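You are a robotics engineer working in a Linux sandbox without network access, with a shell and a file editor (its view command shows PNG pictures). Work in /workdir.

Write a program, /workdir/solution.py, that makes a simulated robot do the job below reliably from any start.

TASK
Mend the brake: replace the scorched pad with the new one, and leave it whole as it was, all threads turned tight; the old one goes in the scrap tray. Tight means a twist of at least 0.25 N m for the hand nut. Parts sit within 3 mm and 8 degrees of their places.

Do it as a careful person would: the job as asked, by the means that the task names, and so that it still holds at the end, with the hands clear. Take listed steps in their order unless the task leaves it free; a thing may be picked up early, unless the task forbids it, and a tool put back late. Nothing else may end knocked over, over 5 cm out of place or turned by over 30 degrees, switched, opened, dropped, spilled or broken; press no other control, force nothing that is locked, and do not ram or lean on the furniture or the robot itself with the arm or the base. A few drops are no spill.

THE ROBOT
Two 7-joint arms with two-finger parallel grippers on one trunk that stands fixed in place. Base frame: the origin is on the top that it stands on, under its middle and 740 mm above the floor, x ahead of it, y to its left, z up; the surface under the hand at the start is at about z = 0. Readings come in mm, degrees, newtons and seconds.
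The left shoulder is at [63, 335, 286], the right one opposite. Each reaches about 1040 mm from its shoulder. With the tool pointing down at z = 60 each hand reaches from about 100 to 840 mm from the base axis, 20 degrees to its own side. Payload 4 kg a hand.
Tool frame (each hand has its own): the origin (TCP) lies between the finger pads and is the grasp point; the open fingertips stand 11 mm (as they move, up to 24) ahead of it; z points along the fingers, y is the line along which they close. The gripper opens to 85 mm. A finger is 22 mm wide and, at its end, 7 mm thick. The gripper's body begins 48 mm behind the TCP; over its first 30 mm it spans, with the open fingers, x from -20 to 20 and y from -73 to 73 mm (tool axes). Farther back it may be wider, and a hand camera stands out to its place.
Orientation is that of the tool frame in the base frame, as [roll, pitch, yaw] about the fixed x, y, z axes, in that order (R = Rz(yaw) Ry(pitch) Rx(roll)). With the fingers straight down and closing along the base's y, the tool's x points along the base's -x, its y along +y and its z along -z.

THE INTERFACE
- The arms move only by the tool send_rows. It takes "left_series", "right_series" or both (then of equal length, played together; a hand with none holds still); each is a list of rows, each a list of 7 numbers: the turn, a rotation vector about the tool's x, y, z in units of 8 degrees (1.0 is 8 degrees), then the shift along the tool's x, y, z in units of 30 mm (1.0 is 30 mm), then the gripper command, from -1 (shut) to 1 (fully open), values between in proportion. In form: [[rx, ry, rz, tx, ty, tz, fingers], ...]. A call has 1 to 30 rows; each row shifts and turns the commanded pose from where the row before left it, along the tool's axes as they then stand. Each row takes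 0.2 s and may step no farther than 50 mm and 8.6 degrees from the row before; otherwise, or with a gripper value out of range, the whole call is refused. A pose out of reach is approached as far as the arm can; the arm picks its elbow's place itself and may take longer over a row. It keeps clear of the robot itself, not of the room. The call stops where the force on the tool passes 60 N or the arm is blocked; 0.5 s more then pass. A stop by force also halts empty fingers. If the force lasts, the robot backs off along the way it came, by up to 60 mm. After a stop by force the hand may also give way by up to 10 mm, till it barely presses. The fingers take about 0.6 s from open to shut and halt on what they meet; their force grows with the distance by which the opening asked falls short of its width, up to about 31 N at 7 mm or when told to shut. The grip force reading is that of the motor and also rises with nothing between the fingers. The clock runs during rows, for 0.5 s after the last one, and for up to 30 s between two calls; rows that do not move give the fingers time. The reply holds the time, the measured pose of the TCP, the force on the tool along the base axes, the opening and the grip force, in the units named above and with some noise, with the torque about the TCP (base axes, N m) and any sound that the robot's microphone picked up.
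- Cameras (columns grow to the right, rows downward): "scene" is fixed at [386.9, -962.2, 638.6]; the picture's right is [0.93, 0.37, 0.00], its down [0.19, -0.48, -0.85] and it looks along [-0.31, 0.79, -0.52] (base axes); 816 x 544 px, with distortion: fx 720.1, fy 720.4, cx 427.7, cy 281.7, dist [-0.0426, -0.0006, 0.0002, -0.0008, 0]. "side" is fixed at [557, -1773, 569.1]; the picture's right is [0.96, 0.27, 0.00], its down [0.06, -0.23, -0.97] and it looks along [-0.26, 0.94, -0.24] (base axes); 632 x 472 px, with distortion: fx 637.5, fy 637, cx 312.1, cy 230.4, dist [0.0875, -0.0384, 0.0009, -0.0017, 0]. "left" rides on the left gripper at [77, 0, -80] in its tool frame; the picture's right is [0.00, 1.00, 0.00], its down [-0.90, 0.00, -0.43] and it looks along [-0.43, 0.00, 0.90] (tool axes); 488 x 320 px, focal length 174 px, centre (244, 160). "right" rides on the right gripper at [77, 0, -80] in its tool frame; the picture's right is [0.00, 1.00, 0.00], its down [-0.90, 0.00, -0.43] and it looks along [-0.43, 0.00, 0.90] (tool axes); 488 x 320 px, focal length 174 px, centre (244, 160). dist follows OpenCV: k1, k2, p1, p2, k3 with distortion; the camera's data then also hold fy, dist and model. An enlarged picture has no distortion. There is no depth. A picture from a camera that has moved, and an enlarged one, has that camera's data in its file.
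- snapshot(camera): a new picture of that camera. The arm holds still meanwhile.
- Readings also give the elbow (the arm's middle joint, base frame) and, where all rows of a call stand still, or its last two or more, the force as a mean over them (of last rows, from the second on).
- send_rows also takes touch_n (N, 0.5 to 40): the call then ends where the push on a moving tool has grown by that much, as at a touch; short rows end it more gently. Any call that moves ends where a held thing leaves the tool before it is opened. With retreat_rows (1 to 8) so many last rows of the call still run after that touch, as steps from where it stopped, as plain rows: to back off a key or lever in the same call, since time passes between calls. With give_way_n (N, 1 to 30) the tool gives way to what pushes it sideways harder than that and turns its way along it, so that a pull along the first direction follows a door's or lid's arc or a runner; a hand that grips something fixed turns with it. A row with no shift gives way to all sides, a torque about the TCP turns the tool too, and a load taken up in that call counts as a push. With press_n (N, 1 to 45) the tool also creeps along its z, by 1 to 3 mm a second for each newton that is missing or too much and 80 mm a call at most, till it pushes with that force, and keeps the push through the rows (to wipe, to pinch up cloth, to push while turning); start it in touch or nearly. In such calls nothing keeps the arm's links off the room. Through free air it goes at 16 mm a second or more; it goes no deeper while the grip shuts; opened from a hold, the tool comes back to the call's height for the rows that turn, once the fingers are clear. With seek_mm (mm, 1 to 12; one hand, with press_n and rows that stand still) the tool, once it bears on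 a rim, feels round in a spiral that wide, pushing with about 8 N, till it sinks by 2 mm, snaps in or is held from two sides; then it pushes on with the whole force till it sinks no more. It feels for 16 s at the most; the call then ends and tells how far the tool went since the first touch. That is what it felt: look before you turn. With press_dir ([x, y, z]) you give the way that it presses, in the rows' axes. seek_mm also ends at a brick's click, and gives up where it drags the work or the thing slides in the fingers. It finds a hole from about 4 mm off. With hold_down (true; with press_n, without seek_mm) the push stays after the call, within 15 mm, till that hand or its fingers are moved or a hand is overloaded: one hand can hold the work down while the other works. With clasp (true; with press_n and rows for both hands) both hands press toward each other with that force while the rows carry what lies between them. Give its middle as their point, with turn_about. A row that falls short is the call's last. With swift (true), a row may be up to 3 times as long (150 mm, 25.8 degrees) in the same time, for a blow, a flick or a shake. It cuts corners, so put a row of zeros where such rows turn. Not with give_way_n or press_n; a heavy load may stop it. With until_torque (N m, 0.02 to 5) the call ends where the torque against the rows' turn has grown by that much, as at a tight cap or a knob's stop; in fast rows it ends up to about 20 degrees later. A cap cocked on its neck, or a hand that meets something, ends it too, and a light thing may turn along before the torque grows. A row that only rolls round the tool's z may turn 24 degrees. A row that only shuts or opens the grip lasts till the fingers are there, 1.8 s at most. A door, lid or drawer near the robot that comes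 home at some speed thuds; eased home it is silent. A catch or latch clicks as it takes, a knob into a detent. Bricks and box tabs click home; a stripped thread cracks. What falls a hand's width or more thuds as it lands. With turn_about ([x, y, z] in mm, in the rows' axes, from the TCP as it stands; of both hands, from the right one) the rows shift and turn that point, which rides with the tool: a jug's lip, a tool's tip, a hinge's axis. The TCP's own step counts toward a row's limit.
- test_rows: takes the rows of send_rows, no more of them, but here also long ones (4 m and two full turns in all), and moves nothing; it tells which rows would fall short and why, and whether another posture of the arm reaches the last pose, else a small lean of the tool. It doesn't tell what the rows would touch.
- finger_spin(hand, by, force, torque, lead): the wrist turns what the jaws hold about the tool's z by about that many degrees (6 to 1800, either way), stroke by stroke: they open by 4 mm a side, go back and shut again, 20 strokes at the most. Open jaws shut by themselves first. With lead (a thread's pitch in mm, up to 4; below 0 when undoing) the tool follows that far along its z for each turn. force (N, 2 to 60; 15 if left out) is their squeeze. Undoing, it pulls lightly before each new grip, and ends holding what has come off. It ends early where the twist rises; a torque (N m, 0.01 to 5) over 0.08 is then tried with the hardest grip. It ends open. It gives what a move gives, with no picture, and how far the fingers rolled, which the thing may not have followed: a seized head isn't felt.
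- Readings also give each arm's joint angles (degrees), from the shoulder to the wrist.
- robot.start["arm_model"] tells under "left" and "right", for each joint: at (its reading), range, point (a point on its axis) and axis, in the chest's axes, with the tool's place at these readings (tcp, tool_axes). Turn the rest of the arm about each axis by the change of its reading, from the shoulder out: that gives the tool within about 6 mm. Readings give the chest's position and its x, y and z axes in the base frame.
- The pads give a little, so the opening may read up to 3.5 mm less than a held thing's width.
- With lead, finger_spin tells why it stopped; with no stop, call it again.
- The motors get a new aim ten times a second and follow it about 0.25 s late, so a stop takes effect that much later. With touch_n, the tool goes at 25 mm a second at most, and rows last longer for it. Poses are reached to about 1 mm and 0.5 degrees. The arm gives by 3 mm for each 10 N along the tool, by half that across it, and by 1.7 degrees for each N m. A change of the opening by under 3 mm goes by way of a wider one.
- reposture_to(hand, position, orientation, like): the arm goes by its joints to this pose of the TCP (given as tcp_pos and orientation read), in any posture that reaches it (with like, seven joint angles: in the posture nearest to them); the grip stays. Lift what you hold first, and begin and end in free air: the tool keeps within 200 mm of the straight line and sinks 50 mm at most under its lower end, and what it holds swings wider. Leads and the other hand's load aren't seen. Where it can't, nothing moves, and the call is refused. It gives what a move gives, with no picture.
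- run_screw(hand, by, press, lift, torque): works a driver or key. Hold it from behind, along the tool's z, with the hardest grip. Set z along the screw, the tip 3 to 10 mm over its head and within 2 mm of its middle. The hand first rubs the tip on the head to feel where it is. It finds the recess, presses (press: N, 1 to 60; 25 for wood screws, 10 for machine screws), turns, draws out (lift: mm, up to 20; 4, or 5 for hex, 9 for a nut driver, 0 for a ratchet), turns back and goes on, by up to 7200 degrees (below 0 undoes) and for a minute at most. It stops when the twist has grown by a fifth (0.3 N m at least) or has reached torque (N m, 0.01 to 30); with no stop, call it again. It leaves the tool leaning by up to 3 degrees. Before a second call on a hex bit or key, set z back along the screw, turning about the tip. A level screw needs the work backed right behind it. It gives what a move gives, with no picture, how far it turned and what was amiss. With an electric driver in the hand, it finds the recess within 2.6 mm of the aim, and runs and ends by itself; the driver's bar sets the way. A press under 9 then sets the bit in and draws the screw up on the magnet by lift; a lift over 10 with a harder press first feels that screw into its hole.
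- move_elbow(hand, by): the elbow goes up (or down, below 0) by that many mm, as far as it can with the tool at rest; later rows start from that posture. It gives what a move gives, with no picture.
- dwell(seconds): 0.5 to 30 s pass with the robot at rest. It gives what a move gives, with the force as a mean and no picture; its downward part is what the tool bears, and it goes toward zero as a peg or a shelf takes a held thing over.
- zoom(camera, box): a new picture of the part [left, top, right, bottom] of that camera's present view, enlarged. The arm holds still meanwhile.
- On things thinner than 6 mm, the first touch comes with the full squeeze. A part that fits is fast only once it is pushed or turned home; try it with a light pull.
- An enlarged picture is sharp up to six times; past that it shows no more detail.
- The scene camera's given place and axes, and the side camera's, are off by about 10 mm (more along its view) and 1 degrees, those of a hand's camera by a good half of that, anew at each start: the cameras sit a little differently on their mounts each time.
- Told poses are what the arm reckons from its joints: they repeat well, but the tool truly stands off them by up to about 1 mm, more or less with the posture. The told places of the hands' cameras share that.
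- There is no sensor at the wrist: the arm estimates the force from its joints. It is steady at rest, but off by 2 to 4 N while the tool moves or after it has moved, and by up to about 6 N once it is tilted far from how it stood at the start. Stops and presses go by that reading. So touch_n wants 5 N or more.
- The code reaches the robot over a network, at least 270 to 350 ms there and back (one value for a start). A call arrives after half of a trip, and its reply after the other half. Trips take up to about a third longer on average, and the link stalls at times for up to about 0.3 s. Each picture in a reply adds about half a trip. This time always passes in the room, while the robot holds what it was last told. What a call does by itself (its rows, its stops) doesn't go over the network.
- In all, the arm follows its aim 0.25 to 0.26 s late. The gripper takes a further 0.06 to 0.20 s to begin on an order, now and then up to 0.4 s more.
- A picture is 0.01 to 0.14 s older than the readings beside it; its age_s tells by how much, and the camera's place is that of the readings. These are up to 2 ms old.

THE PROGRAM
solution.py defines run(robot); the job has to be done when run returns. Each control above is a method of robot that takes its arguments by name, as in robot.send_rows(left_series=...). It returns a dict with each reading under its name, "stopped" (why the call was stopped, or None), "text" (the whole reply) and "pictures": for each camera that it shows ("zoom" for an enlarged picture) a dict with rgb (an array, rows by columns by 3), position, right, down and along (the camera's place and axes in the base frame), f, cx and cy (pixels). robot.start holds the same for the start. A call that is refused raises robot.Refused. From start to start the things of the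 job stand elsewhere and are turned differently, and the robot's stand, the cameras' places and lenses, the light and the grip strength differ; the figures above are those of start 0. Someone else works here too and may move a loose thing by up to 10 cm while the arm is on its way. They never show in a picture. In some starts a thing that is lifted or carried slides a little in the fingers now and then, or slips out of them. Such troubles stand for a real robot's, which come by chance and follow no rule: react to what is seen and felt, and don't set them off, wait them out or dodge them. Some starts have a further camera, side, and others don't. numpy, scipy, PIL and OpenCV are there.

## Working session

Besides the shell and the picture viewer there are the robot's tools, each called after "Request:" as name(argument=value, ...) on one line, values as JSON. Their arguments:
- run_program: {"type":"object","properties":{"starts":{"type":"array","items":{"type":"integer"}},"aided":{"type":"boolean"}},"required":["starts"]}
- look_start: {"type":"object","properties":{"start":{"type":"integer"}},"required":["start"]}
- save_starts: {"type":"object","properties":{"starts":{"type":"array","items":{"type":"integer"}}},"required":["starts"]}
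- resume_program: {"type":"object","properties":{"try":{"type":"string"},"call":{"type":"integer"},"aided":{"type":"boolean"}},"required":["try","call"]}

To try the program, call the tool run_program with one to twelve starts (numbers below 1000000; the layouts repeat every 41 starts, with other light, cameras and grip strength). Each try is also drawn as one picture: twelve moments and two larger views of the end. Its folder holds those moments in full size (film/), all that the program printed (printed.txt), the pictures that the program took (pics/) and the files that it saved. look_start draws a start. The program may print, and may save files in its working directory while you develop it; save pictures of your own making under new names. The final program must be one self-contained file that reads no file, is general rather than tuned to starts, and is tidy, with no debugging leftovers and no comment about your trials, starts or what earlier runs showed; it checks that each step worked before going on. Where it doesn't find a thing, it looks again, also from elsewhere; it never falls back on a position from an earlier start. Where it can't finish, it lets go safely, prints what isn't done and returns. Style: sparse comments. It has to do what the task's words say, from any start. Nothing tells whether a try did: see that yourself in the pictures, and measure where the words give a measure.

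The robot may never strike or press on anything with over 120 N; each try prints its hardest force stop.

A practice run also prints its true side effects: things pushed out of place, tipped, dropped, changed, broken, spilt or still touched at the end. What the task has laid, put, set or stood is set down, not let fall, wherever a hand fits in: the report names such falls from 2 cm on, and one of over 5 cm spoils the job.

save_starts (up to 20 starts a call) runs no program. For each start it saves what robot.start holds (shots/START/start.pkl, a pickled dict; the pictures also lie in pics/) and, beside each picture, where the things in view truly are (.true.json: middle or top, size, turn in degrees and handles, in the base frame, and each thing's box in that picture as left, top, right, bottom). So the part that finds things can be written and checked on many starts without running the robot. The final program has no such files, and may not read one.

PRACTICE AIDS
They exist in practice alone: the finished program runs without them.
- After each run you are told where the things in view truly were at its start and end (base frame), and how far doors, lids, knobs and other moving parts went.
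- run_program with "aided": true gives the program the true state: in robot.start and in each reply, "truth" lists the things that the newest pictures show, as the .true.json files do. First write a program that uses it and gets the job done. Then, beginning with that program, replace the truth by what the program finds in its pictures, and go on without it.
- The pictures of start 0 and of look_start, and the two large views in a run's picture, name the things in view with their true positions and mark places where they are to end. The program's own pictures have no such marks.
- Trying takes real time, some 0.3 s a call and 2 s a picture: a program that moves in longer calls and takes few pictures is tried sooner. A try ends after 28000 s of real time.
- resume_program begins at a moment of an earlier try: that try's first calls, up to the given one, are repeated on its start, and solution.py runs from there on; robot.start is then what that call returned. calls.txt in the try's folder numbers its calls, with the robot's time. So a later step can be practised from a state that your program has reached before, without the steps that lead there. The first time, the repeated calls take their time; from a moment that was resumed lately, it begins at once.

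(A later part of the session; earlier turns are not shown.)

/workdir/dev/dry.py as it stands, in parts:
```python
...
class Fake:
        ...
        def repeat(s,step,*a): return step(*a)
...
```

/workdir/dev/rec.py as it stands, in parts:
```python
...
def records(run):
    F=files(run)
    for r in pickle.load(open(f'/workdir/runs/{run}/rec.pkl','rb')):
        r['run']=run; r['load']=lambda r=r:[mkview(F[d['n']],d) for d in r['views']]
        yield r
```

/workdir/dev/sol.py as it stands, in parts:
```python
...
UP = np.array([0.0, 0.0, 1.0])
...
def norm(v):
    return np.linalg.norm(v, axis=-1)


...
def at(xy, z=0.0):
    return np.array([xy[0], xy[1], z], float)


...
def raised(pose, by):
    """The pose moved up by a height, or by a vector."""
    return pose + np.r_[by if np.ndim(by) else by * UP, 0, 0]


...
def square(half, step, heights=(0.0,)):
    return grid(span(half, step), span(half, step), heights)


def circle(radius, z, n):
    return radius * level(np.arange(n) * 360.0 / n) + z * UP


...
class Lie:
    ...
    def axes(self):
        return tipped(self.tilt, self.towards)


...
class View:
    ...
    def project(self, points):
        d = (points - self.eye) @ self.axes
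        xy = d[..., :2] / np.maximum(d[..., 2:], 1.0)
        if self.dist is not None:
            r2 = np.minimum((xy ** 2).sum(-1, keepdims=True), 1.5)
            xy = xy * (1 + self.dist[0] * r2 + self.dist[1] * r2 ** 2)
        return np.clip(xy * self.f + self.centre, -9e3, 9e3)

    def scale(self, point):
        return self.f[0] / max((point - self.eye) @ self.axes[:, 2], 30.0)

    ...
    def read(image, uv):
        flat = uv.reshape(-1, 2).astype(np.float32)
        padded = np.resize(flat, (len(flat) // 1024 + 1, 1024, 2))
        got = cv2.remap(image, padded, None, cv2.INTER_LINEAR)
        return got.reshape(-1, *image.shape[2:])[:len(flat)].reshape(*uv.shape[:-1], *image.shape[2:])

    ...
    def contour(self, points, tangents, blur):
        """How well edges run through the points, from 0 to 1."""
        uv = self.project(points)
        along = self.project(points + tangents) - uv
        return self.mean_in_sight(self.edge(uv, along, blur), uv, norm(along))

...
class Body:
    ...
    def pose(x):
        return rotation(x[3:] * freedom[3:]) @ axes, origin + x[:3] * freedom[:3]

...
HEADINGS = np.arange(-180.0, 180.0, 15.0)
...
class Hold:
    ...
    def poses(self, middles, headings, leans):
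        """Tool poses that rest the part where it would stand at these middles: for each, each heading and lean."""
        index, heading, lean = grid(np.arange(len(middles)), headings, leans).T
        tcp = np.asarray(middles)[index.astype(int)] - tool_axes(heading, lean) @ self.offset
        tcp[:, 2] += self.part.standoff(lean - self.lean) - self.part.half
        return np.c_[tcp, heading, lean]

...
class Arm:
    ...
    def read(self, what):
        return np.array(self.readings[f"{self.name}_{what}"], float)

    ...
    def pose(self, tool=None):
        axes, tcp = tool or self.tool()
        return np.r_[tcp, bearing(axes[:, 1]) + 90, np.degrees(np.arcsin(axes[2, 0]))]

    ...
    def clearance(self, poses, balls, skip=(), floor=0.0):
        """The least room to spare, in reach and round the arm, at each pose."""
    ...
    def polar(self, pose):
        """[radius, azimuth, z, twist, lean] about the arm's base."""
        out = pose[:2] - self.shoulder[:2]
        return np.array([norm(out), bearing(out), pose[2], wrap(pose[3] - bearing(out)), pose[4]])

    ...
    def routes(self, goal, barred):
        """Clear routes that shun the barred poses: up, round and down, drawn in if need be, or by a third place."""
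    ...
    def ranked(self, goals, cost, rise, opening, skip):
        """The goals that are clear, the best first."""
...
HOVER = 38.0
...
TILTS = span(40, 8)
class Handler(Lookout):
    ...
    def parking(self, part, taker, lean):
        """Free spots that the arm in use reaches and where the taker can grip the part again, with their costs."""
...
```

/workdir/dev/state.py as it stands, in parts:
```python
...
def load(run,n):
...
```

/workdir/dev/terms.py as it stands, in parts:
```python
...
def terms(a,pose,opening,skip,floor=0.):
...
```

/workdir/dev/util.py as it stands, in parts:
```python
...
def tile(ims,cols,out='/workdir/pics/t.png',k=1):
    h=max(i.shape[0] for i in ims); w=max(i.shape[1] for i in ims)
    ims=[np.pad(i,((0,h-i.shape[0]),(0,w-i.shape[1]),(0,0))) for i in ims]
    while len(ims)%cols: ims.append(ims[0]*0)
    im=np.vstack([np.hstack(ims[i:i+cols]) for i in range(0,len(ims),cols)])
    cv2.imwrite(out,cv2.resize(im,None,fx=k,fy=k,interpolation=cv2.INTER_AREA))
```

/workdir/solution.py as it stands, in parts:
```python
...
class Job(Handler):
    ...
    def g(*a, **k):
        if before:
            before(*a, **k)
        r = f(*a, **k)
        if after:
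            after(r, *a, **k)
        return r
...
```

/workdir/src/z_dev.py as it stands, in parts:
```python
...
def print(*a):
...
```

```bash
cd /workdir && sed -n 145,200p src/b_vision.py; cat src/z_dev.py; cat dev/faults.py; cat dev/state.py dev/terms.py dev/L dev/ed.py; cat dev/resume_tail.py; cat dev/rec.py
```

```text
                    heights = np.arange(z0 + 2, z1 - 1, 2.0)
                    points.append(foot + [x, y, 0] + heights[:, None] * UP)
                    tangents.append(np.tile(UP, (len(heights), 1)))
        points, tangents = np.vstack(points), np.vstack(tangents)
        seen = self.in_sight(points, eye)
        return points[seen], tangents[seen]


def body_of(part):
    barrels = [(r, z0, z1, 0, 0, part.lobes * (r == part.radius)) for r, z0, z1 in part.barrels]
    return Body(barrels, [(part.bore, z) for z in (barrels[0][1], barrels[-1][2]) if part.bore])


def finger_edges(opening):
    """The light side faces of the finger pads and the far edges of their inner faces, in the tool frame."""
    tip, lines = tip_ahead(opening), []
    for s in (-1, 1):
        inner, outer = s * (opening / 2 + 1.3), s * (opening / 2 + 6.45)
        lines.append(outline([(11, inner, tip - 5.6), (11, outer, tip - 5.6),
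                              (11, outer, tip - 39.6), (11, inner, tip - 39.6)], 10))
        lines.append((grid([-11], [s * (opening / 2 + 0.8)], tip - np.linspace(8, 30, 8)), np.tile(UP, (8, 1))))
    return Body(lines=lines)


WHOLE_BRAKE = Body([DISC] + [(r, z0 + part.seat, z1 + part.seat) for part in STACK for r, z0, z1 in part.barrels],
                   [(NUT.bore, NUT.seat + NUT.half)], [outline(rectangle(BASE_HALF, BASE_TOP - 0.5), 22)])
OPEN_BRAKE = Body([DISC, *SHAFT] + [(NEW_PAD.radius, z - 2, PAD_TOP - 0.5, x, y) for x, y, z in POCKETS])
TRAY = Body(lines=[outline(rectangle(TRAY_HALF, TRAY_RIM), 16)])
LEAFLET = Body(lines=[outline(LEAFLET_FACE, 40)])


# ---------------------------------------------------------------- matching edges

def search(views, body, turns, origins, step):
    """How well the body's edges show, for each turn and each origin."""
    scores, centre = np.zeros((len(turns), len(origins))), origins.mean(0)
    for view in views:
        blur = np.clip(0.5 * step * view.scale(centre), 0.8, 6)
        for score, axes in zip(scores, turns):
            points, tangents = body.edges(view, axes, centre)
            some = slice(None, None, len(points) // 140 + 1)
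            score += view.contour(points[some] @ axes.T + origins[:, None], tangents[some] @ axes.T, blur)
    return scores / len(views)


def best_pose(views, body, turns, origins, step):
    turn, origin = divmod(search(views, body, turns, origins, step).argmax(), len(origins))
    return turns[turn], origins[origin]


def trace(view, body, axes, origin, reach):
    """Pairs the body's edge points with the picture's edges up to `reach` pixels off."""
    points, tangents = body.edges(view, axes, origin)
    uv = view.project(points @ axes.T + origin)
    t = view.project((points + tangents) @ axes.T + origin) - uv
    normal = t[:, ::-1] * [1, -1] / (norm(t)[:, None] + 1e-9)


# ======== development only
import traceback as _tb, pickle as _pickle, time as _time
np.set_printoptions(precision=1, suppress=True, linewidth=220)
_S = {"clock": 0, "n": 0, "truth": {}, "job": None, "met": [], "rec": [], "faults": []}
_FAULTS = __FAULTS__


def _fmt(a):
    if isinstance(a, Lie):
        return "%s tilt %.0f/%.0f" % (a.middle, a.tilt, a.towards)
    return "%.2f" % a if isinstance(a, (float, np.floating)) else a.name if isinstance(a, Part) else str(a)


def note(*a):
    _print("[%d %.0f]" % (_S["n"], _S["clock"]), *map(_fmt, a), file=_log, flush=True)


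_print, _log = print, open("log.txt", "w")


def print(*a):
    note("PRINT", *a)
    _print("[%d]" % _S["n"], *[str(x)[-300:] for x in a])
    j = _S["job"]
    if j:
        names = lambda d: {p.name: (vars(v) if isinstance(v, Lie) else v) for p, v in d.items()}
        room = dict(vars(j.room), parts=names(j.room.parts), lost=names(j.room.lost), kept_free=[(p and p.name, s, r) for p, s, r in j.room.kept_free])
        _pickle.dump(dict(room=room, readings={k: v for k, v in j.arm.readings.items() if k != "pictures"}, main=j.main.name, arm=j.arm.name, grasps=names(j.seat_grasps),
                          arms=[(a.opening, a.hold and dict(vars(a.hold), part=a.hold.part.name)) for a in j.arms]), open("state_%d.pkl" % _S["n"], "wb"))
    e = __import__("sys").exc_info()[1]
    if e is not None and not isinstance(e, Trouble):
        note("TRACE", _tb.format_exc())


def _true(part):
    t = _S["truth"].get(part.name)
    return t and (t["centre"], t["tilt"], t["yaw"])


def _wrap(owner, name, after=None, before=None):
    f = owner[name] if isinstance(owner, dict) else getattr(owner, name)

    def g(*a, **k):
        if before:
            before(*a, **k)
        r = f(*a, **k)
        if after:
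            after(r, *a, **k)
        return r
    if isinstance(owner, dict):
        owner[name] = g
    else:
        setattr(owner, name, g)


def _mets():
    m, _S["met"] = _S["met"], []
    return "met " + " ".join("%.2f" % v for v in m[:8])


def _keep(kind, views, part, arg, r):
    _S["rec"].append(dict(kind=kind, n=_S["n"], part=part.name, truth=_S["truth"].get(part.name), arg=arg, got=r and vars(r),
                          views=[dict(n=v._n, eye=v.eye, axes=v.axes, grey=v.grey, free=np.packbits(v.free > 0)) for v in views]))


_G = globals()
_wrap(View, "__init__", lambda r, v, p: setattr(v, "_n", p.get("_n", 0)))
_wrap(_G, "fit", lambda r, *a: _S["met"].append(r[2]) if len(a) > 5 and len(a[5]) > 3 else None)
_wrap(_G, "evidence", lambda r, *a: _S["met"].extend(r))
_wrap(_G, "measure_shifted", lambda r, v, p, lie, half, *a: (note("shifted", p, lie.middle, half, "->", r, _mets(), "true", _true(p)),
                                                         _keep("shifted", [v], p, (vars(lie), half), r)), lambda *a: _mets())
_wrap(_G, "measure_tumbled", lambda r, v, p, m: (note("tumbled", p, len(m), "->", len(r), *r[:2], _mets(), "true", _true(p)),
                                                 _keep("tumbled", v, p, m.astype(np.float16), r and r[0])), lambda *a: _mets())
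_wrap(_G, "align", lambda r, *a: note("align", *r))
_wrap(_G, "vote", lambda r, v, *a, **k: note("vote", len(v), [p[:2] for p in r]))
_wrap(HandCamera, "calibrate", lambda r, c, *a: note("mount", c.eye - HAND_CAMERA, _mets()), lambda *a: _mets())
_wrap(Lookout, "place_brake", lambda r, j, *a: note("room", j.room.brake, "leaflet", j.room.leaflet, "reach", j.room.reach))
_wrap(Lookout, "centre_on_nut", lambda r, j: note("centred", j.room.brake, j.main.camera.eye - HAND_CAMERA, _true(NUT)))
_wrap(Job, "achieve", None, lambda j, s, *a: note("STEP", s.__name__, *a))
_wrap(Job, "__init__", lambda r, j, robot: _S.update(job=j))
_wrap(Arm, "feel_down", lambda r, a, h, *f, **k: note("felt", h, r, a.hold and a.hold.part, a.hold and a.held_middle()))
_wrap(Arm, "take_hold", lambda r, a, p, lie: (note("HOLD", a.name, p, a.hold.offset, a.hold.lean, a.width), _S.update(holds=_S.get("holds", []) + [p.name], rows=0)))
_wrap(Arm, "lose_hold", None, lambda a: note("DROP", a.hold.part, a.held_middle()))


def _elbow(r, h):
    j = _S["job"]
    if not j or j.room.brake is None:
        return ""
    a = [a for a in j.arms if a.name == h][0]
    e = np.array(r[h + "_elbow"])
    w = np.array(r[h + "_tcp_pos"]) - WRIST * Rotation.from_euler("xyz", r[h + "_orientation"], degrees=True).as_matrix()[:, 2]
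    pts = np.vstack([np.linspace(a.shoulder, e, 10)[3:], np.linspace(e, w, 8)])
    gap = to_leaflet(pts, j.room.leaflet).min() - 48, j.room.before_wall(e) - 48, to_mast(pts).min() - 48
    return "EL %.0f %.0f %.0f" % gap if min(gap) < 60 else ""


class _Spy:
    def __init__(self, robot):
        self._r, self.start, self.Refused = robot, robot.start, robot.Refused
        key = tuple(np.round(robot.start["right_tcp_pos"][:2]).astype(int))
        _S["faults"] = [list(f) for k, fs in _FAULTS.items() if norm(np.subtract(k, key)) < 2.5 for f in fs]

    def _fault(self, kw):
        """(part, n-th hold, rows into the carry, lean): opens the fingers for a moment."""
        job = _S["job"]
        hold = job and job.arm.hold
        if not hold or len(kw) > 1:
            return kw
        (side, rows), = kw.items()
        for f in _S["faults"]:
            if f[0] == hold.part.name and _S["holds"].count(f[0]) == f[1] and _S["rows"] + len(rows) > f[2]:
                _S["faults"].remove(f)
                k = max(f[2] - _S["rows"], 0)
                note("INJECT", f)
                tip = [[0, np.sign(f[3]), 0, 0, 0, 0, -1]] * int(abs(f[3]) / 8)
                back = [[0, -np.sign(f[3]), 0, 0, 0, 0, -1]] * len(tip)
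                loose = [[0, 0, 0, 0, 0, 0, (hold.part.width + 7) / 42.5 - 1]] + [[0] * 6 + [(hold.part.width + 7) / 42.5 - 1]] * 3
                for part in (rows[:k], tip, loose, [r[:6] + loose[0][6:] for r in back]):
                    if part:
                        self._r.send_rows(**{side: part})
                        _S["n"] += 1
                return {side: [[0, 0, 0, 0, 0, 0, -1]]}
        _S["rows"] += len(rows)
        return kw

    def __getattr__(self, name):
        def call(**kw):
            if name == "send_rows":
                kw = self._fault(kw)
            r = getattr(self._r, name)(**kw)
            _S["n"] += 1
            _S["clock"] = r.get("clock", _S["clock"])
            for p in r.get("pictures", {}).values():
                p["_n"] = _S["n"]
            for t in r.get("truth", []):
                if "centre" in t:
                    old = _S["truth"].get(t["name"])
                    if old and t["name"] != "pad" and norm(np.subtract(old["centre"], t["centre"])) > 8 and max(old["foot_top_z"][0], t["foot_top_z"][0]) < 2:
                        note("MOVED", t["name"], old["centre"], t["centre"], "last seen", old["n"])
                    t["n"] = _S["n"]
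                    _S["truth"][t["name"]] = t
            if name == "test_rows":
                if "fall short" in r["text"]:
                    note("   test:", r["text"][:170])
            elif name not in ("zoom", "snapshot"):
                h = kw.get("hand") or ("left" if "left_series" in kw else "right")
                extra = [l[:150] for l in r["text"].split("\n") if not l.startswith(("left_", "right_", "chest", "clock")) and "joints allow" not in l]
                opts = {k: v for k, v in kw.items() if not k.endswith("series") and k not in ("hand", "press_dir")}
                note("  ", name[:4], h[0], len(kw.get(h + "_series", [])), opts or "", r[h + "_tcp_pos"], np.array(r[h + "_orientation"]), "F", r[h + "_contact_force"],
                     "Tz", r[h + "_torque"][2], "w", r[h + "_gripper_width"], "q3", r[h + "_joint angles"][2], "q6", r[h + "_joint angles"][5], _elbow(r, h), extra or "")
            return r
        return call


_run = run


def run(robot):
    try:
        _run(_Spy(robot))
    except Exception:
        print(_tb.format_exc())
    _pickle.dump(_S["rec"], open("rec.pkl", "wb"))
{39: [("brake spring", 1, 2, 0), ("new pad", 1, 5, 24)],
 40: [("hand nut", 1, 1, 0), ("thrust collar", 2, 7, 0)],
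 35: [("pressure plate", 1, 0, 0), ("hand nut", 2, 5, 0)],
 26: [("scorched pad", 1, 3, 0), ("pressure plate", 2, 3, 0)],
 20: [("brake spring", 2, 4, 16), ("new pad", 1, 1, 0)],
 27: [("pressure plate", 1, 6, 0), ("new pad", 1, 4, 0)],
 21: [("thrust collar", 1, 1, 16), ("scorched pad", 1, 2, 24)],
 4: [("hand nut", 1, 3, 0), ("brake spring", 1, 1, 16)],
 2: [("scorched pad", 1, 5, 8), ("hand nut", 2, 9, 8)],
 7: [("new pad", 1, 8, 0), ("brake spring", 2, 10, 0), ("thrust collar", 2, 9, 0)],
 37: [("scorched pad", 1, 1, 0), ("hand nut", 1, 5, 0)],
 12: [("brake spring", 1, 4, 8), ("pressure plate", 2, 9, 0), ("hand nut", 2, 3, 0)]}
from rec import *
class Fake:
    Refused=KeyError
    def __init__(s,st): s.start=st
def load(run,n):
    S=pickle.load(open(f'/workdir/runs/{run}/state_{n}.pkl','rb'))
    j=Job(Fake(start(int(run.split('start')[1])%41)))
    R=S['room']; vars(j.room).update(R)
    j.room.parts={PARTS[k]:Lie(**v) for k,v in R['parts'].items()}; j.room.lost={PARTS[k]:v for k,v in R['lost'].items()}
    j.room.kept_free=[(p and PARTS[p],s,r) for p,s,r in R['kept_free']]
    j.arm.readings.update(S['readings']); j.seat_grasps={PARTS[k]:v for k,v in S['grasps'].items()}
    for a,(o,h) in zip(j.arms,S['arms']):
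        a.opening=o; a.aim=a.tool(); a.hold=h and Hold(**dict(h,part=PARTS[h['part']]))
        if a.name==S['main']: j.main=a
        if a.name==S['arm']: j.arm=a
    return j
from state import *
import sol
def terms(a,pose,opening,skip,floor=0.):
    real=np.min; got=[]
    class NP:
        def __getattr__(s,k): return getattr(np,k)
        def min(s,x,*a,**k): got.append(x); return real(x,*a,**k)
    sol.np=NP()
    try: a.clearance(np.array([pose]),hand_balls(opening),skip,floor)
    finally: sol.np=np
    names='around own bench base1 base2 sway near far bend flip twist'.split()
    g=[x for x in got if isinstance(x,list) and len(x) in(4,5) and np.ndim(x[0])==2 and np.shape(x[0])[1]>30][-1]
    r=np.r_[hand_balls(opening)[:,3],np.full(7,50.)]
    return ' '.join('%s %.0f'%(n,v[0]) for n,v in zip(names,got[-1]) if v[0]<30)+' | '+' '.join('%s %.0f#%d'%(n,(x[0]-r).min(),(x[0]-r).argmin()) for n,x in zip('things wall mast base arm'.split(),g) if (x[0]-r).min()<30)
#!/bin/bash
# L run from to
awk -v a=$2 -v b=$3 '{n=substr($1,2)+0} n>=a && n<=b' /workdir/runs/$1/log.txt | sed -e 's/the commanded pose.*//; s/ q3 [-0-9.]* q6 [-0-9.]*//; s/ q3 [-0-9.]*//; s/the force on the tool changed.*/touch/; s/  */ /g; s/ Tz [-0-9.]*//' | cut -c1-${4:-170}
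import glob
def sub(old,new,n=1):
    hits=[f for f in sorted(glob.glob('/workdir/src/*.py')) if old in open(f).read()]
    assert len(hits)==1,(hits,old)
    s=open(hits[0]).read(); assert s.count(old)==n,(s.count(old),old)
    open(hits[0],'w').write(s.replace(old,new))
def block(first,nxt,new):
    """replace from `first` up to (not including) `nxt`; nxt None = to the end of file"""
    hits=[f for f in sorted(glob.glob('/workdir/src/*.py')) if first in open(f).read()]
    assert len(hits)==1,(hits,first)
    s=open(hits[0]).read(); assert s.count(first)==1
    a=s.index(first); b=len(s) if nxt is None else s.index(nxt,a+1)
    open(hits[0],'w').write(s[:a]+new+s[b:])


def _restore(robot, run, n, eye=None):
    number = int(run.split("start")[1])
    S = _pickle.load(open(f"/workdir/runs/{run}/state_{n}.pkl", "rb"))
    spy, now = _Spy(robot), robot.start
    spy.start = _pickle.load(open(f"/workdir/shots/{number}/start.pkl", "rb"))
    j = Job(spy)
    P = {p.name: p for p in (*STACK, OLD_PAD, NEW_PAD)}
    R = S["room"]
    vars(j.room).update(R)
    j.room.parts = {P[k]: Lie(**v) for k, v in R["parts"].items()}
    j.room.lost = {P[k]: v for k, v in R["lost"].items()}
    j.room.kept_free = [(p and P[p], s, r) for p, s, r in R["kept_free"]]
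    j.arm.readings.update(S["readings"])
    j.seat_grasps.update({P[k]: v if isinstance(v, tuple) else (v[3], [v[4]]) for k, v in S["grasps"].items()})
    for a, (o, h) in zip(j.arms, S["arms"]):
        a.opening, a.aim = o, a.tool()
        a.hold = h and Hold(**dict(h, part=P[h["part"]]))
        a.camera.calibrate(spy.start["pictures"][a.name], 85.0)
        j.main = a if a.name == S["main"] else j.main
        j.arm = a if a.name == S["arm"] else j.arm
    _S["n"] = n
    return j


def _go_on(j, first, last=None):
    steps = j.steps()
    names = [s[0] for s in steps]
    for s in steps[names.index(first):last and names.index(last) + 1]:
        if not j.achieve(*s[1:]):
            print("Not done", s[0])
            break
    _pickle.dump(_S["rec"], open("rec.pkl", "wb"))
from util import *
import os
PARTS={p.name:p for p in (*STACK,OLD_PAD,NEW_PAD)}
def files(run):
    d='/workdir/runs/'+run
    calls=[l.split() for l in open(d+'/calls.txt') if l.split() and l.split()[0].isdigit()]
    fs=[x[:-4] for x in sorted(glob.glob(d+'/pics/*.png')) if '/000_' not in x]
    ns=[int(c[0]) for c in calls if c[3] in('zoom','snapshot')]
    assert len(ns)==len(fs),(len(ns),len(fs))
    return dict(zip(ns,fs))
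def mkview(f,d):
    v=View(pic(f)); v.eye,v.axes,v.grey,v.fixed=d['eye'],d['axes'],d['grey'],False
    v.free=np.unpackbits(d['free'])[:v.free.size].reshape(v.free.shape).astype(np.float32); v.file=f
    return v
def records(run):
    F=files(run)
    for r in pickle.load(open(f'/workdir/runs/{run}/rec.pkl','rb')):
        r['run']=run; r['load']=lambda r=r:[mkview(F[d['n']],d) for d in r['views']]
        yield r
```

```bash
cd /workdir && cat dev/util.py; ls dev; grep -E "PRINT|tumbled|INJECT|DROP|STEP" runs/026_start12/log.txt | cut -c1-260 | tail -32
```

```text
import sys,json,glob,pickle,time,cv2,numpy as np
np.set_printoptions(precision=1,suppress=True,linewidth=200)
src=''.join(open(f).read() for f in sorted(glob.glob('/workdir/src/[a-y]_*.py')))
if open('/workdir/dev/sol.py').read()!=src: open('/workdir/dev/sol.py','w').write(src)
from sol import *
def truth(s):
    T={}
    for f in sorted(glob.glob(f'/workdir/shots/{s}/pics/*.true.json')):
        for t in json.load(open(f))['things']:
            T[t['name']]=np.array([*t.get('centre',t.get('top'))[:2],t['yaw']])
    return T
def start(s): return pickle.load(open(f'/workdir/shots/{s}/start.pkl','rb'))
def pic(f):
    c=json.load(open(f+'.json')); c['rgb']=cv2.imread(f+'.png')[:,:,::-1]; return c
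def tool_of(c):
    C=np.array([c['right'],c['down'],c['along']]).T; N=np.array([[0,1,0],[-.9027,0,-.4304],[-.4304,0,.9027]]).T
    R=C@N.T; return R,np.array(c['position'])-R@[77,0,-80]
def draw(v,body,axes,origin,im=None,col=(0,255,0),k=1):
    if im is None:
        im=(255*v.rgb[:,:,::-1]**.7*(0.6+0.4*v.free[...,None])).astype(np.uint8).copy(); im=cv2.resize(im,None,fx=k,fy=k)
    for u in v.project(body.edges(v,axes,origin)[0]@axes.T+origin): cv2.circle(im,(int((u[0]+.5)*k),int((u[1]+.5)*k)),1 if k>1 else 0,col,-1)
    return im
def tile(ims,cols,out='/workdir/pics/t.png',k=1):
    h=max(i.shape[0] for i in ims); w=max(i.shape[1] for i in ims)
    ims=[np.pad(i,((0,h-i.shape[0]),(0,w-i.shape[1]),(0,0))) for i in ims]
    while len(ims)%cols: ims.append(ims[0]*0)
    im=np.vstack([np.hstack(ims[i:i+cols]) for i in range(0,len(ims),cols)])
    cv2.imwrite(out,cv2.resize(im,None,fx=k,fy=k,interpolation=cv2.INTER_AREA))
L
c0.pkl
c1.pkl
d0.txt
d1.txt
dbg.py
dry.py
e1.py
e2.py
e3.py
e4.py
e5.py
ed.py
explib.py
faults.py
faults_a.py
load.py
mapv.py
measure.py
measure2.py
re_m.py
rec.py
resume_tail.py
shape.py
shape2.py
sol.py
src_old
st.py
state.py
t_coarse.py
t_elb.py
t_f.py
t_fine.py
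t_leaf.py
t_leaf2.py
t_leaf3.py
t_lie.py
t_s.py
t_sil.py
t_sil2.py
t_tray.py
t_v.py
terms.py
tile.py
util.py
[35 49] STEP g
[41 64] STEP take_off hand nut
[86 189] STEP take_off thrust collar
[98 210] STEP take_off brake spring
[104 222] INJECT ['brake spring', 1, 4, 8]
[109 230] DROP brake spring [  8.6 149.4 128.2]
[110 232] PRINT Setback: the brake spring slipped out of the fingers.
[119 241] tumbled brake spring 3844 -> 10 [-60.5 178.3  12.3] tilt 0/0 [-60.3 178.4  12.4] tilt 0/0 met 0.71 1.00 0.73 1.00 0.71 1.00 0.73 1.00 true ([-59.0, 179.0, 10.0], 0, -140.0)
[119 241] STEP take_off pressure plate
[130 268] STEP find_scorched_pad
[133 272] STEP scrap
[145 297] STEP put_in new pad
[160 320] STEP put_in pressure plate
[168 334] INJECT ['pressure plate', 2, 9, 0]
[171 341] DROP pressure plate [176.8 240.4 169.2]
[172 342] PRINT Setback: the pressure plate slipped out of the fingers.
[181 354] tumbled pressure plate 5618 -> 10 [187.9 273.2  18.3] tilt 6/89 [187.9 273.1  18.2] tilt 6/89 met 0.68 0.98 0.75 1.00 0.70 0.98 0.74 1.00 true ([190.0, 273.0, 17.0], 6, -35.0)
[207 406] STEP put_in brake spring
[220 430] STEP put_in thrust collar
[234 453] STEP tighten
[242 465] INJECT ['hand nut', 2, 3, 0]
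[245 470] DROP hand nut [290.  148.6 127.7]
[246 471] PRINT Setback: the hand nut slipped out of the fingers.
[255 480] tumbled hand nut 5503 -> 9 [299.1 224.8   6.2] tilt 0/0 [298.9 224.6   5.3] tilt 0/0 met 0.65 1.00 0.72 1.00 0.51 0.89 0.46 0.78 true ([301.0, 224.0, 9.0], 180, -8.0)
[268 508] PRINT Setback: the nut has not caught the thread.
[273 517] PRINT Setback: the hand nut does not come to rest there.
[292 551] PRINT Setback: the nut has not caught the thread.
[297 562] PRINT Setback: the hand nut does not come to rest there.
[316 595] PRINT Setback: the nut has not caught the thread.
[321 605] PRINT Setback: the hand nut does not come to rest there.
[340 639] PRINT Setback: the nut has not caught the thread.
[340 639] PRINT Not done: screw the hand nut tight; check the scrap tray; move the hand clear
```

```bash
cd /workdir && grep -E "PRINT|tumbled|INJECT|DROP|shifted hand" runs/026_start40/log.txt | cut -c1-260 | tail -42; dev/L 026_start40 420 470
```

```text
[86 194] DROP hand nut [ 141.4 -211.3  128.4]
[87 196] PRINT Setback: the hand nut slipped out of the fingers.
[96 207] tumbled hand nut 8236 -> 10 [ 191.2 -194.9   52.4] tilt 0/0 [ 191.  -194.9   56.9] tilt 179/-166 met 0.61 0.99 0.59 1.00 0.65 0.97 0.55 1.00 true ([191.0, -196.0, 56.0], 180, -180.0)
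[100 216] shifted hand nut [ 191.2 -194.9   52.4] 12.00 -> None met 0.41 0.63 true ([191.0, -196.0, 56.0], 180, -180.0)
[111 236] shifted hand nut [ 242.1 -321.3    9. ] 20 -> [ 240.9 -320.7    9. ] tilt 0/0 met 0.46 0.95 true ([242.0, -322.0, 9.0], 180, -180.0)
[179 378] PRINT Setback: the pressure plate is not where it should be.
[189 394] tumbled pressure plate 3475 -> 10 [-68.6 -61.   11.7] tilt 0/0 [-68.6 -61.   11.8] tilt 0/0 met 0.67 0.89 0.56 0.87 0.66 0.90 0.55 0.86 true ([-70.0, -62.0, 11.0], 0, -74.0)
[198 412] DROP pressure plate [-71.6 -63.1  95.9]
[199 414] PRINT Setback: the pressure plate slipped out of the fingers.
[208 427] tumbled pressure plate 3735 -> 0 met 0.56 0.67 0.39 0.90 0.38 0.67 0.56 0.94 true ([-73.0, -69.0, 11.0], 0, -68.0)
[214 437] tumbled pressure plate 11333 -> 0 met 0.27 0.40 0.16 0.29 0.17 0.39 0.25 0.44 true ([-73.0, -69.0, 11.0], 0, -68.0)
[214 437] PRINT Setback: the pressure plate is not to be found.
[225 458] tumbled pressure plate 3735 -> 0 met 0.60 0.89 0.50 0.57 0.60 0.89 0.50 0.56 true ([-73.0, -69.0, 11.0], 0, -68.0)
[231 467] tumbled pressure plate 5598 -> 0 met 0.45 0.18 0.16 0.11 0.32 0.15 0.36 0.19 true ([-73.0, -69.0, 11.0], 0, -68.0)
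[237 480] tumbled pressure plate 11333 -> 0 met 0.19 0.46 0.23 0.50 0.19 0.15 0.25 0.34 true ([-73.0, -69.0, 11.0], 0, -68.0)
[237 480] PRINT Setback: the pressure plate is not to be found.
[248 500] tumbled pressure plate 4755 -> 10 [-71.5 -66.9  10.9] tilt 0/0 [-71.5 -66.9  10.9] tilt 0/0 met 0.64 0.91 0.63 0.94 0.63 0.91 0.63 0.94 true ([-73.0, -69.0, 11.0], 0, -68.0)
[283 568] DROP brake spring [ 204.3 -223.7  128.4]
[284 569] PRINT Setback: the brake spring slipped out of the fingers.
[293 579] tumbled brake spring 5744 -> 10 [ 341.6 -221.1   13.2] tilt 0/0 [ 342.5 -221.3   12.2] tilt 0/0 met 0.69 1.00 0.72 1.00 0.69 1.00 0.59 1.00 true ([343.0, -223.0, 10.0], 0, -33.0)
[314 617] INJECT ['thrust collar', 2, 7, 0]
[317 623] DROP thrust collar [  73.4 -123.6  122.9]
[318 625] PRINT Setback: the thrust collar slipped out of the fingers.
[327 637] tumbled thrust collar 6437 -> 10 [  73.1 -122.     7. ] tilt 0/0 [  73.1 -122.1    7.1] tilt 0/0 met 0.84 1.00 0.77 1.00 0.84 1.00 0.75 1.00 true ([73.0, -125.0, 5.0], 0, 69.0)
[344 670] shifted hand nut [ 240.9 -320.7    9. ] 12.00 -> [ 241.3 -321.1    9. ] tilt 0/0 met 0.52 0.88 true ([242.0, -322.0, 9.0], 180, -180.0)
[355 695] PRINT Setback: the nut has not caught the thread.
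[359 703] DROP hand nut [ 240.7 -312.5   30.9]
[360 704] PRINT Setback: the hand nut slipped out of the fingers.
[370 719] tumbled hand nut 5434 -> 8 [ 226.5 -314.6    5.9] tilt 0/0 [ 226.3 -314.6    5.8] tilt 0/0 met 0.64 1.00 0.68 1.00 0.65 1.00 0.64 1.00 true ([230.0, -315.0, 9.0], 180, -76.0)
[373 725] shifted hand nut [ 226.5 -314.6    9. ] 12.00 -> [ 225.7 -314.6    9. ] tilt 0/0 met 0.52 0.87 true ([230.0, -315.0, 9.0], 180, -76.0)
[383 746] PRINT Setback: the nut has not caught the thread.
[388 757] PRINT Setback: the hand nut does not come to rest there.
[394 767] shifted hand nut [  30.8 -122.8    9. ] 20 -> [  30.4 -122.     9. ] tilt 0/0 met 0.51 0.94 true ([31.0, -123.0, 9.0], 180, -92.0)
[397 770] shifted hand nut [  30.4 -122.     9. ] 12.00 -> [  30.6 -122.2    9. ] tilt 0/0 met 0.52 0.86 true ([31.0, -123.0, 9.0], 180, -92.0)
[407 792] PRINT Setback: the nut has not caught the thread.
[412 802] PRINT Setback: the hand nut does not come to rest there.
[418 813] shifted hand nut [ 291.7 -262.1    9. ] 20 -> None met 0.38 1.00 true ([292.0, -263.0, 9.0], 180, -82.0)
[418 813] PRINT Setback: the hand nut is not where it should be.
[427 826] tumbled hand nut 5118 -> 9 [ 290.2 -262.3    9.9] tilt 175/59 [ 290.5 -262.6   10. ] tilt 174/23 met 0.61 1.00 0.61 0.96 0.57 1.00 0.62 0.99 true ([292.0, -263.0, 9.0], 180, -82.0)
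[430 832] shifted hand nut [ 290.2 -262.3   10.6] 12.00 -> [ 291.6 -261.7   10.6] tilt 175/59 met 0.49 0.96 true ([292.0, -263.0, 9.0], 180, -82.0)
[434 841] PRINT Setback: there is no way to set the hand nut down.
[434 841] PRINT Not done: screw the hand nut tight; check the scrap tray; move the hand clear
[420 817] send l 10 [371.0, -181.4, 300.0] [179.8 -0.3 -60.1] F [1.2, -0.7, -0.3] w 57.60 
[421 817] vote 1 [array([ 294., -258.]), array([ 306., -438.])]
[423 820] send l 8 [214.2, -218.5, 189.3] [-180. -0.2 -89.9] F [-0.2, -0.2, -0.8] w 57.60 
[426 826] send l 17 [213.8, -137.7, 189.2] [179.8 0.2 30. ] F [0.4, 0.5, -0.8] w 57.60 
[427 826] tumbled hand nut 5118 -> 9 [ 290.2 -262.3 9.9] tilt 175/59 [ 290.5 -262.6 10. ] tilt 174/23 met 0.61 1.00 0.61 0.96 0.57 1.00 0.62 0.99 true ([292.0, -263.0, 9.
[429 832] send l 8 [298.0, -259.4, 62.6] [179.9 30. 29.2] F [1.4, -1.0, -0.3] w 57.60 EL 42 66 237 
[430 832] shifted hand nut [ 290.2 -262.3 10.6] 12.00 -> [ 291.6 -261.7 10.6] tilt 175/59 met 0.49 0.96 true ([292.0, -263.0, 9.0], 180, -82.0)
[431 833] send l 1 [299.4, -258.0, 62.9] [179.9 29.9 29.2] F [1.7, -1.2, -1.2] w 57.60 EL 42 66 237 
[432 836] send l 10 {'touch_n': 8.0} [298.7, -257.9, 23.9] [179.9 29.9 29.2] F [2.7, -1.0, -0.3] w 57.60 EL 32 66 235 
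[432 836] felt 24.61 -0.71 None None
[433 838] send l 1 [298.8, -257.9, 24.2] [179.8 29.9 29.2] F [2.4, -0.5, -0.8] w 41.60 EL 32 67 235 
[433 838] HOLD left hand nut [-0.3 -0. 15.9] 145.93 41.60
[434 841] send l 8 {'touch_n': 22} [298.4, -258.0, 62.3] [179.8 29.8 29.2] F [2.2, -0.1, -2.0] w 41.60 EL 42 66 237 
[434 841] PRINT Setback: there is no way to set the hand nut down.
[434 841] PRINT Not done: screw the hand nut tight; check the scrap tray; move the hand clear
[435 856] send l 16 {'touch_n': 8.0} [298.7, -258.2, 24.6] [179.8 29.9 29.2] F [1.4, -0.2, 0.3] w 41.60 EL 32 66 235 ["stopped in row 12 (left hand): touch
[435 856] felt 0.00 24.60 hand nut [ 291.6 -262.2 11. ]
[436 858] send l 1 [298.7, -258.3, 24.5] [179.8 29.9 29.2] F [1.8, -0.3, 0.2] w 56.90 EL 32 66 235 
[437 859] send l 1 [298.7, -258.2, 24.5] [179.8 29.9 29.2] F [1.5, -0.5, 0.1] w 56.90 EL 32 66 235 
[438 862] send l 12 [298.4, -257.7, 189.4] [179.8 29.8 29.2] F [1.2, -0.5, -1.0] w 56.90 
```

```bash
cd /workdir/dev && cat > t_s.py <<'E'
from terms import *
import sys
j=load(sys.argv[1],int(sys.argv[2])); a=j.arm; hold=a.hold
print(a.name,a.pose(),a.polar(a.pose()),hold and vars(hold), 'brake',j.room.brake,'leaf',j.room.leaflet,'reach',j.room.reach, a.read('joint angles'))
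print({p.name:l.middle for p,l in j.room.parts.items()})
balls=a.balls(max(a.width,a.opening))
print('here',a.clearance(a.pose()[None],balls),terms(a,a.pose(),a.width,[]))
spots,cost=j.parking(hold.part,j.main,0.0)
print(spots[:5],cost[:5])
goals = hold.poses(spots, HEADINGS, np.clip(hold.lean, -36, 60) + TILTS)
c = np.repeat(cost, len(goals) // len(spots)) + 0.2 * hold.part.radius * abs(goals[:, 4] - hold.lean)
t=time.time(); g=a.ranked(goals,c,HOVER,hold.part.opening,()); print(len(g),time.time()-t)
for goal in g[:8]:
    t=time.time(); r=list(islice(a.routes(raised(goal,HOVER),[]),1)); print(goal,a.polar(goal),len(r),a.clearance(raised(goal,HOVER)[None],balls),terms(a,raised(goal,HOVER),a.width,[]),time.time()-t)
E
python t_s.py 026_start40 434; python t_s.py 026_start39 188
```

```text
left [ 298.4 -258.    62.3   29.3  -29.8] [634.5 -67.9  62.3  97.2 -29.8] {'part': Part(name='hand nut', colour='black', half=9.0, barrels=((14.0, -9, -5), (20.0, -5, 8.5)), bore=5.3, width=41.5, opening=57.0, depth=6.5, seat=102.0, lobes=7), 'offset': array([-0.3, -0. , 15.9]), 'lean': np.float64(145.9330327291956), 'bumped': False} brake [ 141.1 -211.3  -45.5] leaf [241.6  41.8 -45. ] reach [551.9 364.1 594.8 236.5] [ 52.5  60.3  -3.1  61.2 -29.9  65.3 -69. ]
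{'scorched pad': array([ 273.8, -499.5,   14. ]), 'new pad': array([ 129.2, -253.7,   32. ]), 'pressure plate': array([ 141.1, -211.3,   52.5]), 'brake spring': array([ 141.1, -211.3,   73. ]), 'thrust collar': array([ 141.1, -211.3,   88. ])}
here [18.1] around 18 | things 18#14
[[ -28.9 -181.3    9. ]
 [ -28.9 -171.3    9. ]
 [ -28.9 -191.3    9. ]
 [ -28.9 -161.3    9. ]
 [ -18.9 -171.3    9. ]] [51.8 52.4 53.2 53.7 53.8]
197 1.3654451370239258
[ -43.  -177.5   27.7  -15.    68. ] [ 517.9 -101.5   27.7   86.5   68. ] 0 [43.5]  |  0.8482434749603271
[ -43.5 -181.3   27.7    0.    68. ] [ 521.7 -101.4   27.7  101.4   68. ] 0 [25.6] around 26 bend 28 | mast 26#34 0.8553206920623779
[ -43.  -167.5   27.7  -15.    68. ] [ 508.1 -101.7   27.7   86.7   68. ] 0 [46.4]  |  0.8522045612335205
[ -41.6 -174.    27.7  -30.    68. ] [ 514.1 -101.4   27.7   71.4   68. ] 0 [47.5]  |  0.8605692386627197
[ -43.5 -171.3   27.7    0.    68. ] [ 511.9 -101.7   27.7  101.7   68. ] 0 [28.] around 28 bend 30 | mast 28#34 0.8657221794128418
[ -41.6 -164.    27.7  -30.    68. ] [ 504.3 -101.6   27.7   71.6   68. ] 0 [38.5]  |  0.8929154872894287
[ -43.  -187.5   27.7  -15.    68. ] [ 527.7 -101.2   27.7   86.2   68. ] 0 [40.2]  |  0.8742587566375732
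[ -43.5 -191.3   27.7    0.    68. ] [ 531.5 -101.2   27.7  101.2   68. ] 0 [23.4] around 23 bend 26 | mast 23#34 0.8682825565338135
left [-153.5 -299.7   69.   150.1   18.1] [ 665.  -108.7   69.  -101.2   18.1] {'part': Part(name='pressure plate', colour='steel', half=10.5, barrels=((60.0, -10.5, -5.5), (18.3, -5.5, 10.5)), bore=10.7, width=36.5, opening=53.0, depth=3.5, seat=52.5, lobes=0), 'offset': array([ 0.2,  0. , 22.6]), 'lean': np.float64(17.999999999999858), 'bumped': False} brake [  50.  -149.8   89.1] leaf [-187.3  -17.8   92.2] reach [519.2 343.9 572.7 223. ] [ 92.2  70.4 -32.9  38.   13.5  80.1 101.3]
{'hand nut': array([ 188.9, -139.4,    9. ]), 'thrust collar': array([ 190. , -229.5,    5. ]), 'brake spring': array([ 200.2, -301.6,   10. ]), 'scorched pad': array([139.9,  92.6,  14. ]), 'new pad': array([  88.2, -127.9,   32. ])}
here [-7.8] around 12 | things 12#8 mast 12#34
[[ -80.  -329.8   10.5]
 [ -80.  -339.8   10.5]
 [ -80.  -319.8   10.5]
 [ -70.  -319.8   10.5]
 [ -70.  -309.8   10.5]] [103.6 112.3 114.3 116.5 123.5]
349 0.17115020751953125
[ -78.1 -322.8   31.9 -105.    18. ] [ 667.4 -102.    31.9   -3.    18. ] 0 [23.8] around 24 base1 27 base2 25 | mast 25#36 base 24#16 1.0359554290771484
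[ -78.1 -332.8   31.9 -105.    18. ] [ 677.2 -101.8   31.9   -3.2   18. ] 1 [19.7] around 23 base1 24 base2 20 | mast 27#36 base 23#16 0.7146704196929932
[ -78.1 -312.8   31.9 -105.    18. ] [ 657.6 -102.1   31.9   -2.9   18. ] 0 [21.1] around 22 base1 30 | things 26#25 mast 22#36 base 26#16 1.0095250606536865
[ -88.1 -322.8   31.9 -105.    18. ] [ 669.5 -102.8   31.9   -2.2   18. ] 0 [18.7] around 19 | mast 19#36 1.0044100284576416
[ -68.1 -312.8   31.9 -105.    18. ] [ 655.6 -101.3   31.9   -3.7   18. ] 0 [16.3] around 16 base1 21 base2 22 | mast 29#36 base 16#16 1.0453298091888428
[ -80.  -322.6   31.9  -90.    18. ] [ 667.5 -102.1   31.9   12.1   18. ] 0 [8.2] around 8 | mast 8#36 1.0378310680389404
[ -80.  -332.6   31.9  -90.    18. ] [ 677.3 -101.9   31.9   11.9   18. ] 0 [11.2] around 11 | mast 11#36 base 29#16 1.0393738746643066
[ -76.4 -313.5   31.9 -120.    18. ] [ 657.9 -102.    31.9  -18.    18. ] 1 [10.6] around 22 base1 19 base2 11 | things 24#25 base 22#16 0.7063477039337158
```

```bash
cd /workdir/dev && cat > t_nut.py <<'E'
from rec import *
ims=[]
for run in ['026_start12','026_start40','026_start4','026_start35']:
    for r in records(run):
        if r['part']=='hand nut' and r['truth']:
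            t=r['truth']
            if t['centre'][2]>80 and r['n']<60: continue
            for v in r['load']():
                c=v.project(np.array(t['centre'],float)); h=int(32*v.scale(np.array(t['centre'],float)))
                im=cv2.getRectSubPix((255*v.rgb[:,:,::-1]**.5).astype(np.uint8),(2*h,2*h),tuple(map(float,c)))
                im=cv2.resize(im,(150,150)); cv2.putText(im,'%s %d %s %d'%(run[9:],r['n'],r['kind'][0],t['tilt']),(2,12),0,.4,(0,255,0)); ims.append(im)
print(len(ims)); tile(ims[:48],8)
E
python t_nut.py
```

```text
37
```

View /workdir/pics/t.png

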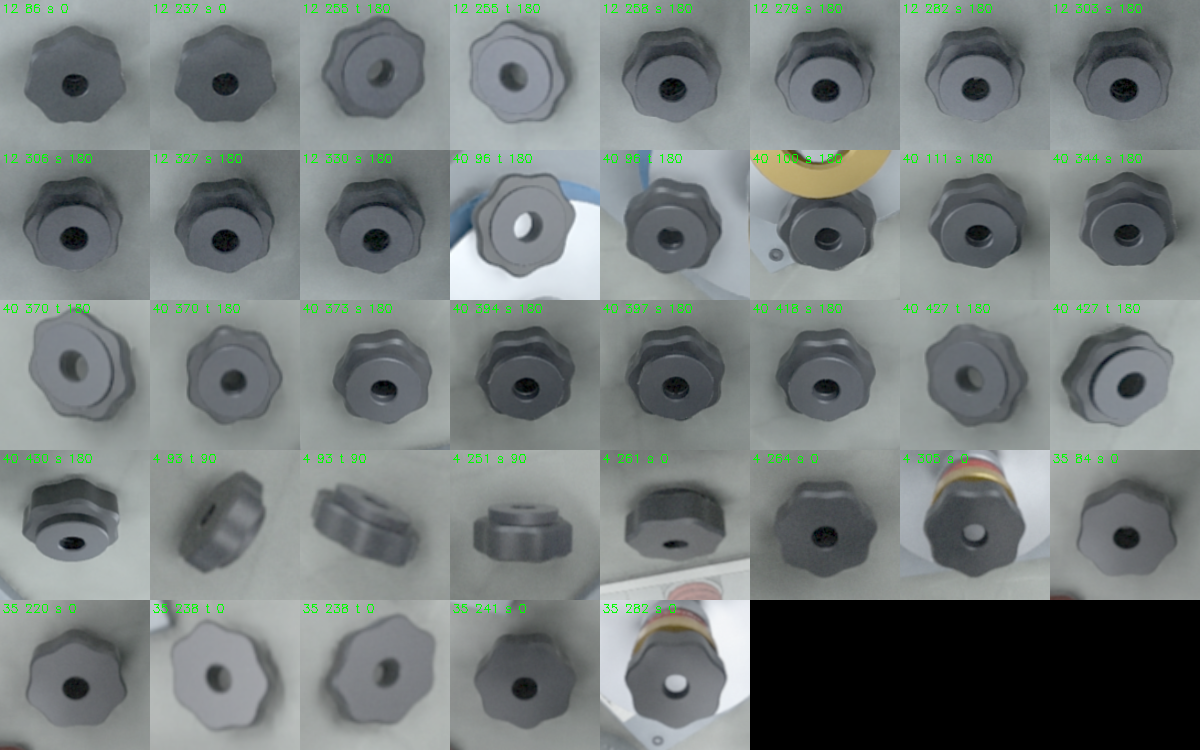

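```bash
cd /workdir/dev && cat > t_nut2.py <<'E'
from rec import *
out={0:[],180:[]}
for d in sorted(glob.glob('/workdir/runs/0[12]*_start*/rec.pkl')):
    run=d.split('/')[-2]
    try: R=list(records(run))
    except Exception as e: continue
    for r in R:
        t=r['truth']
        if r['part']=='hand nut' and t and r['got'] and t['n']>=r['n']-1 and t['tilt'] in (0,180,179,1) and norm(at(t['centre'])-at(r['got']['middle']))<8:
            if t['centre'][2]>95 and r['kind']=='shifted' and len(out[0])%4: continue
            sc=[]
            for v in r['load']():
                row=[]
                for rad in (13,13.5,14,14.5,15):
                    ring=circle(rad,9,40)
                    o=r['got']['middle']+square(4,0.5)@v.axes.T
                    row.append(v.contour(o[:,None]+ring,np.cross(UP,ring)/rad,0.8).max())
                sc.append(row)
            out[180*(t['tilt']>90)].append((np.mean(sc,0),run,r['n'],r['kind']))
np.set_printoptions(precision=2)
for k in out:
    print(k,len(out[k]))
    for e in sorted(out[k],key=lambda e:e[0][2]*(1 if k else -1))[:14]: print(*e)
E
time python t_nut2.py
```

```text
Traceback (most recent call last):
  File "/workdir/dev/t_nut2.py", line 9, in <module>
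    if r['part']=='hand nut' and t and r['got'] and t['n']>=r['n']-1 and t['tilt'] in (0,180,179,1) and norm(at(t['centre'])-at(r['got']['middle']))<8:
                                       ~^^^^^^^
KeyError: 'got'

real	0m0.384s
user	0m0.543s
sys	0m0.032s
```

```bash
cd /workdir/dev && sed -i "s/and r\['got'\] and/and r.get('got') and/" t_nut2.py && time python t_nut2.py
```

```text
0 155
[0.51 0.5  0.49 0.47 0.45] 014_start0 100 shifted
[0.49 0.48 0.47 0.46 0.44] 014_start0 88 shifted
[0.5  0.48 0.47 0.46 0.48] 014_start1 129 shifted
[0.52 0.5  0.47 0.42 0.41] 016_start8 330 shifted
[0.47 0.47 0.47 0.46 0.45] 014_start1 82 shifted
[0.46 0.45 0.45 0.43 0.41] 014_start1 141 shifted
[0.39 0.39 0.36 0.32 0.32] 014_start0 128 shifted
[0.41 0.38 0.36 0.37 0.39] 026_start4 261 shifted
[0.34 0.33 0.31 0.29 0.31] 016_start3 99 tumbled
[0.31 0.31 0.3  0.3  0.29] 014_start0 112 shifted
[0.27 0.3  0.29 0.32 0.33] 018_start117 277 shifted
[0.34 0.31 0.29 0.27 0.28] 017_start102 250 tumbled
[0.32 0.32 0.29 0.29 0.3 ] 014_start1 126 tumbled
[0.25 0.27 0.29 0.28 0.29] 017_start104 80 shifted
180 11
[0.29 0.32 0.37 0.44 0.55] 026_start40 397 shifted
[0.38 0.37 0.39 0.47 0.51] 026_start12 258 shifted
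[0.31 0.34 0.41 0.48 0.56] 026_start40 394 shifted
[0.35 0.39 0.42 0.48 0.51] 026_start12 306 shifted
[0.37 0.4  0.45 0.49 0.5 ] 026_start12 279 shifted
[0.38 0.4  0.45 0.5  0.52] 026_start12 303 shifted
[0.38 0.42 0.45 0.47 0.49] 026_start12 282 shifted
[0.33 0.35 0.46 0.55 0.63] 026_start40 344 shifted
[0.35 0.4  0.48 0.55 0.55] 026_start40 96 tumbled
[0.33 0.37 0.48 0.6  0.68] 026_start40 111 shifted
[0.36 0.43 0.52 0.54 0.51] 026_start12 255 tumbled
real	0m7.871s
user	0m7.186s
sys	0m0.204s
```

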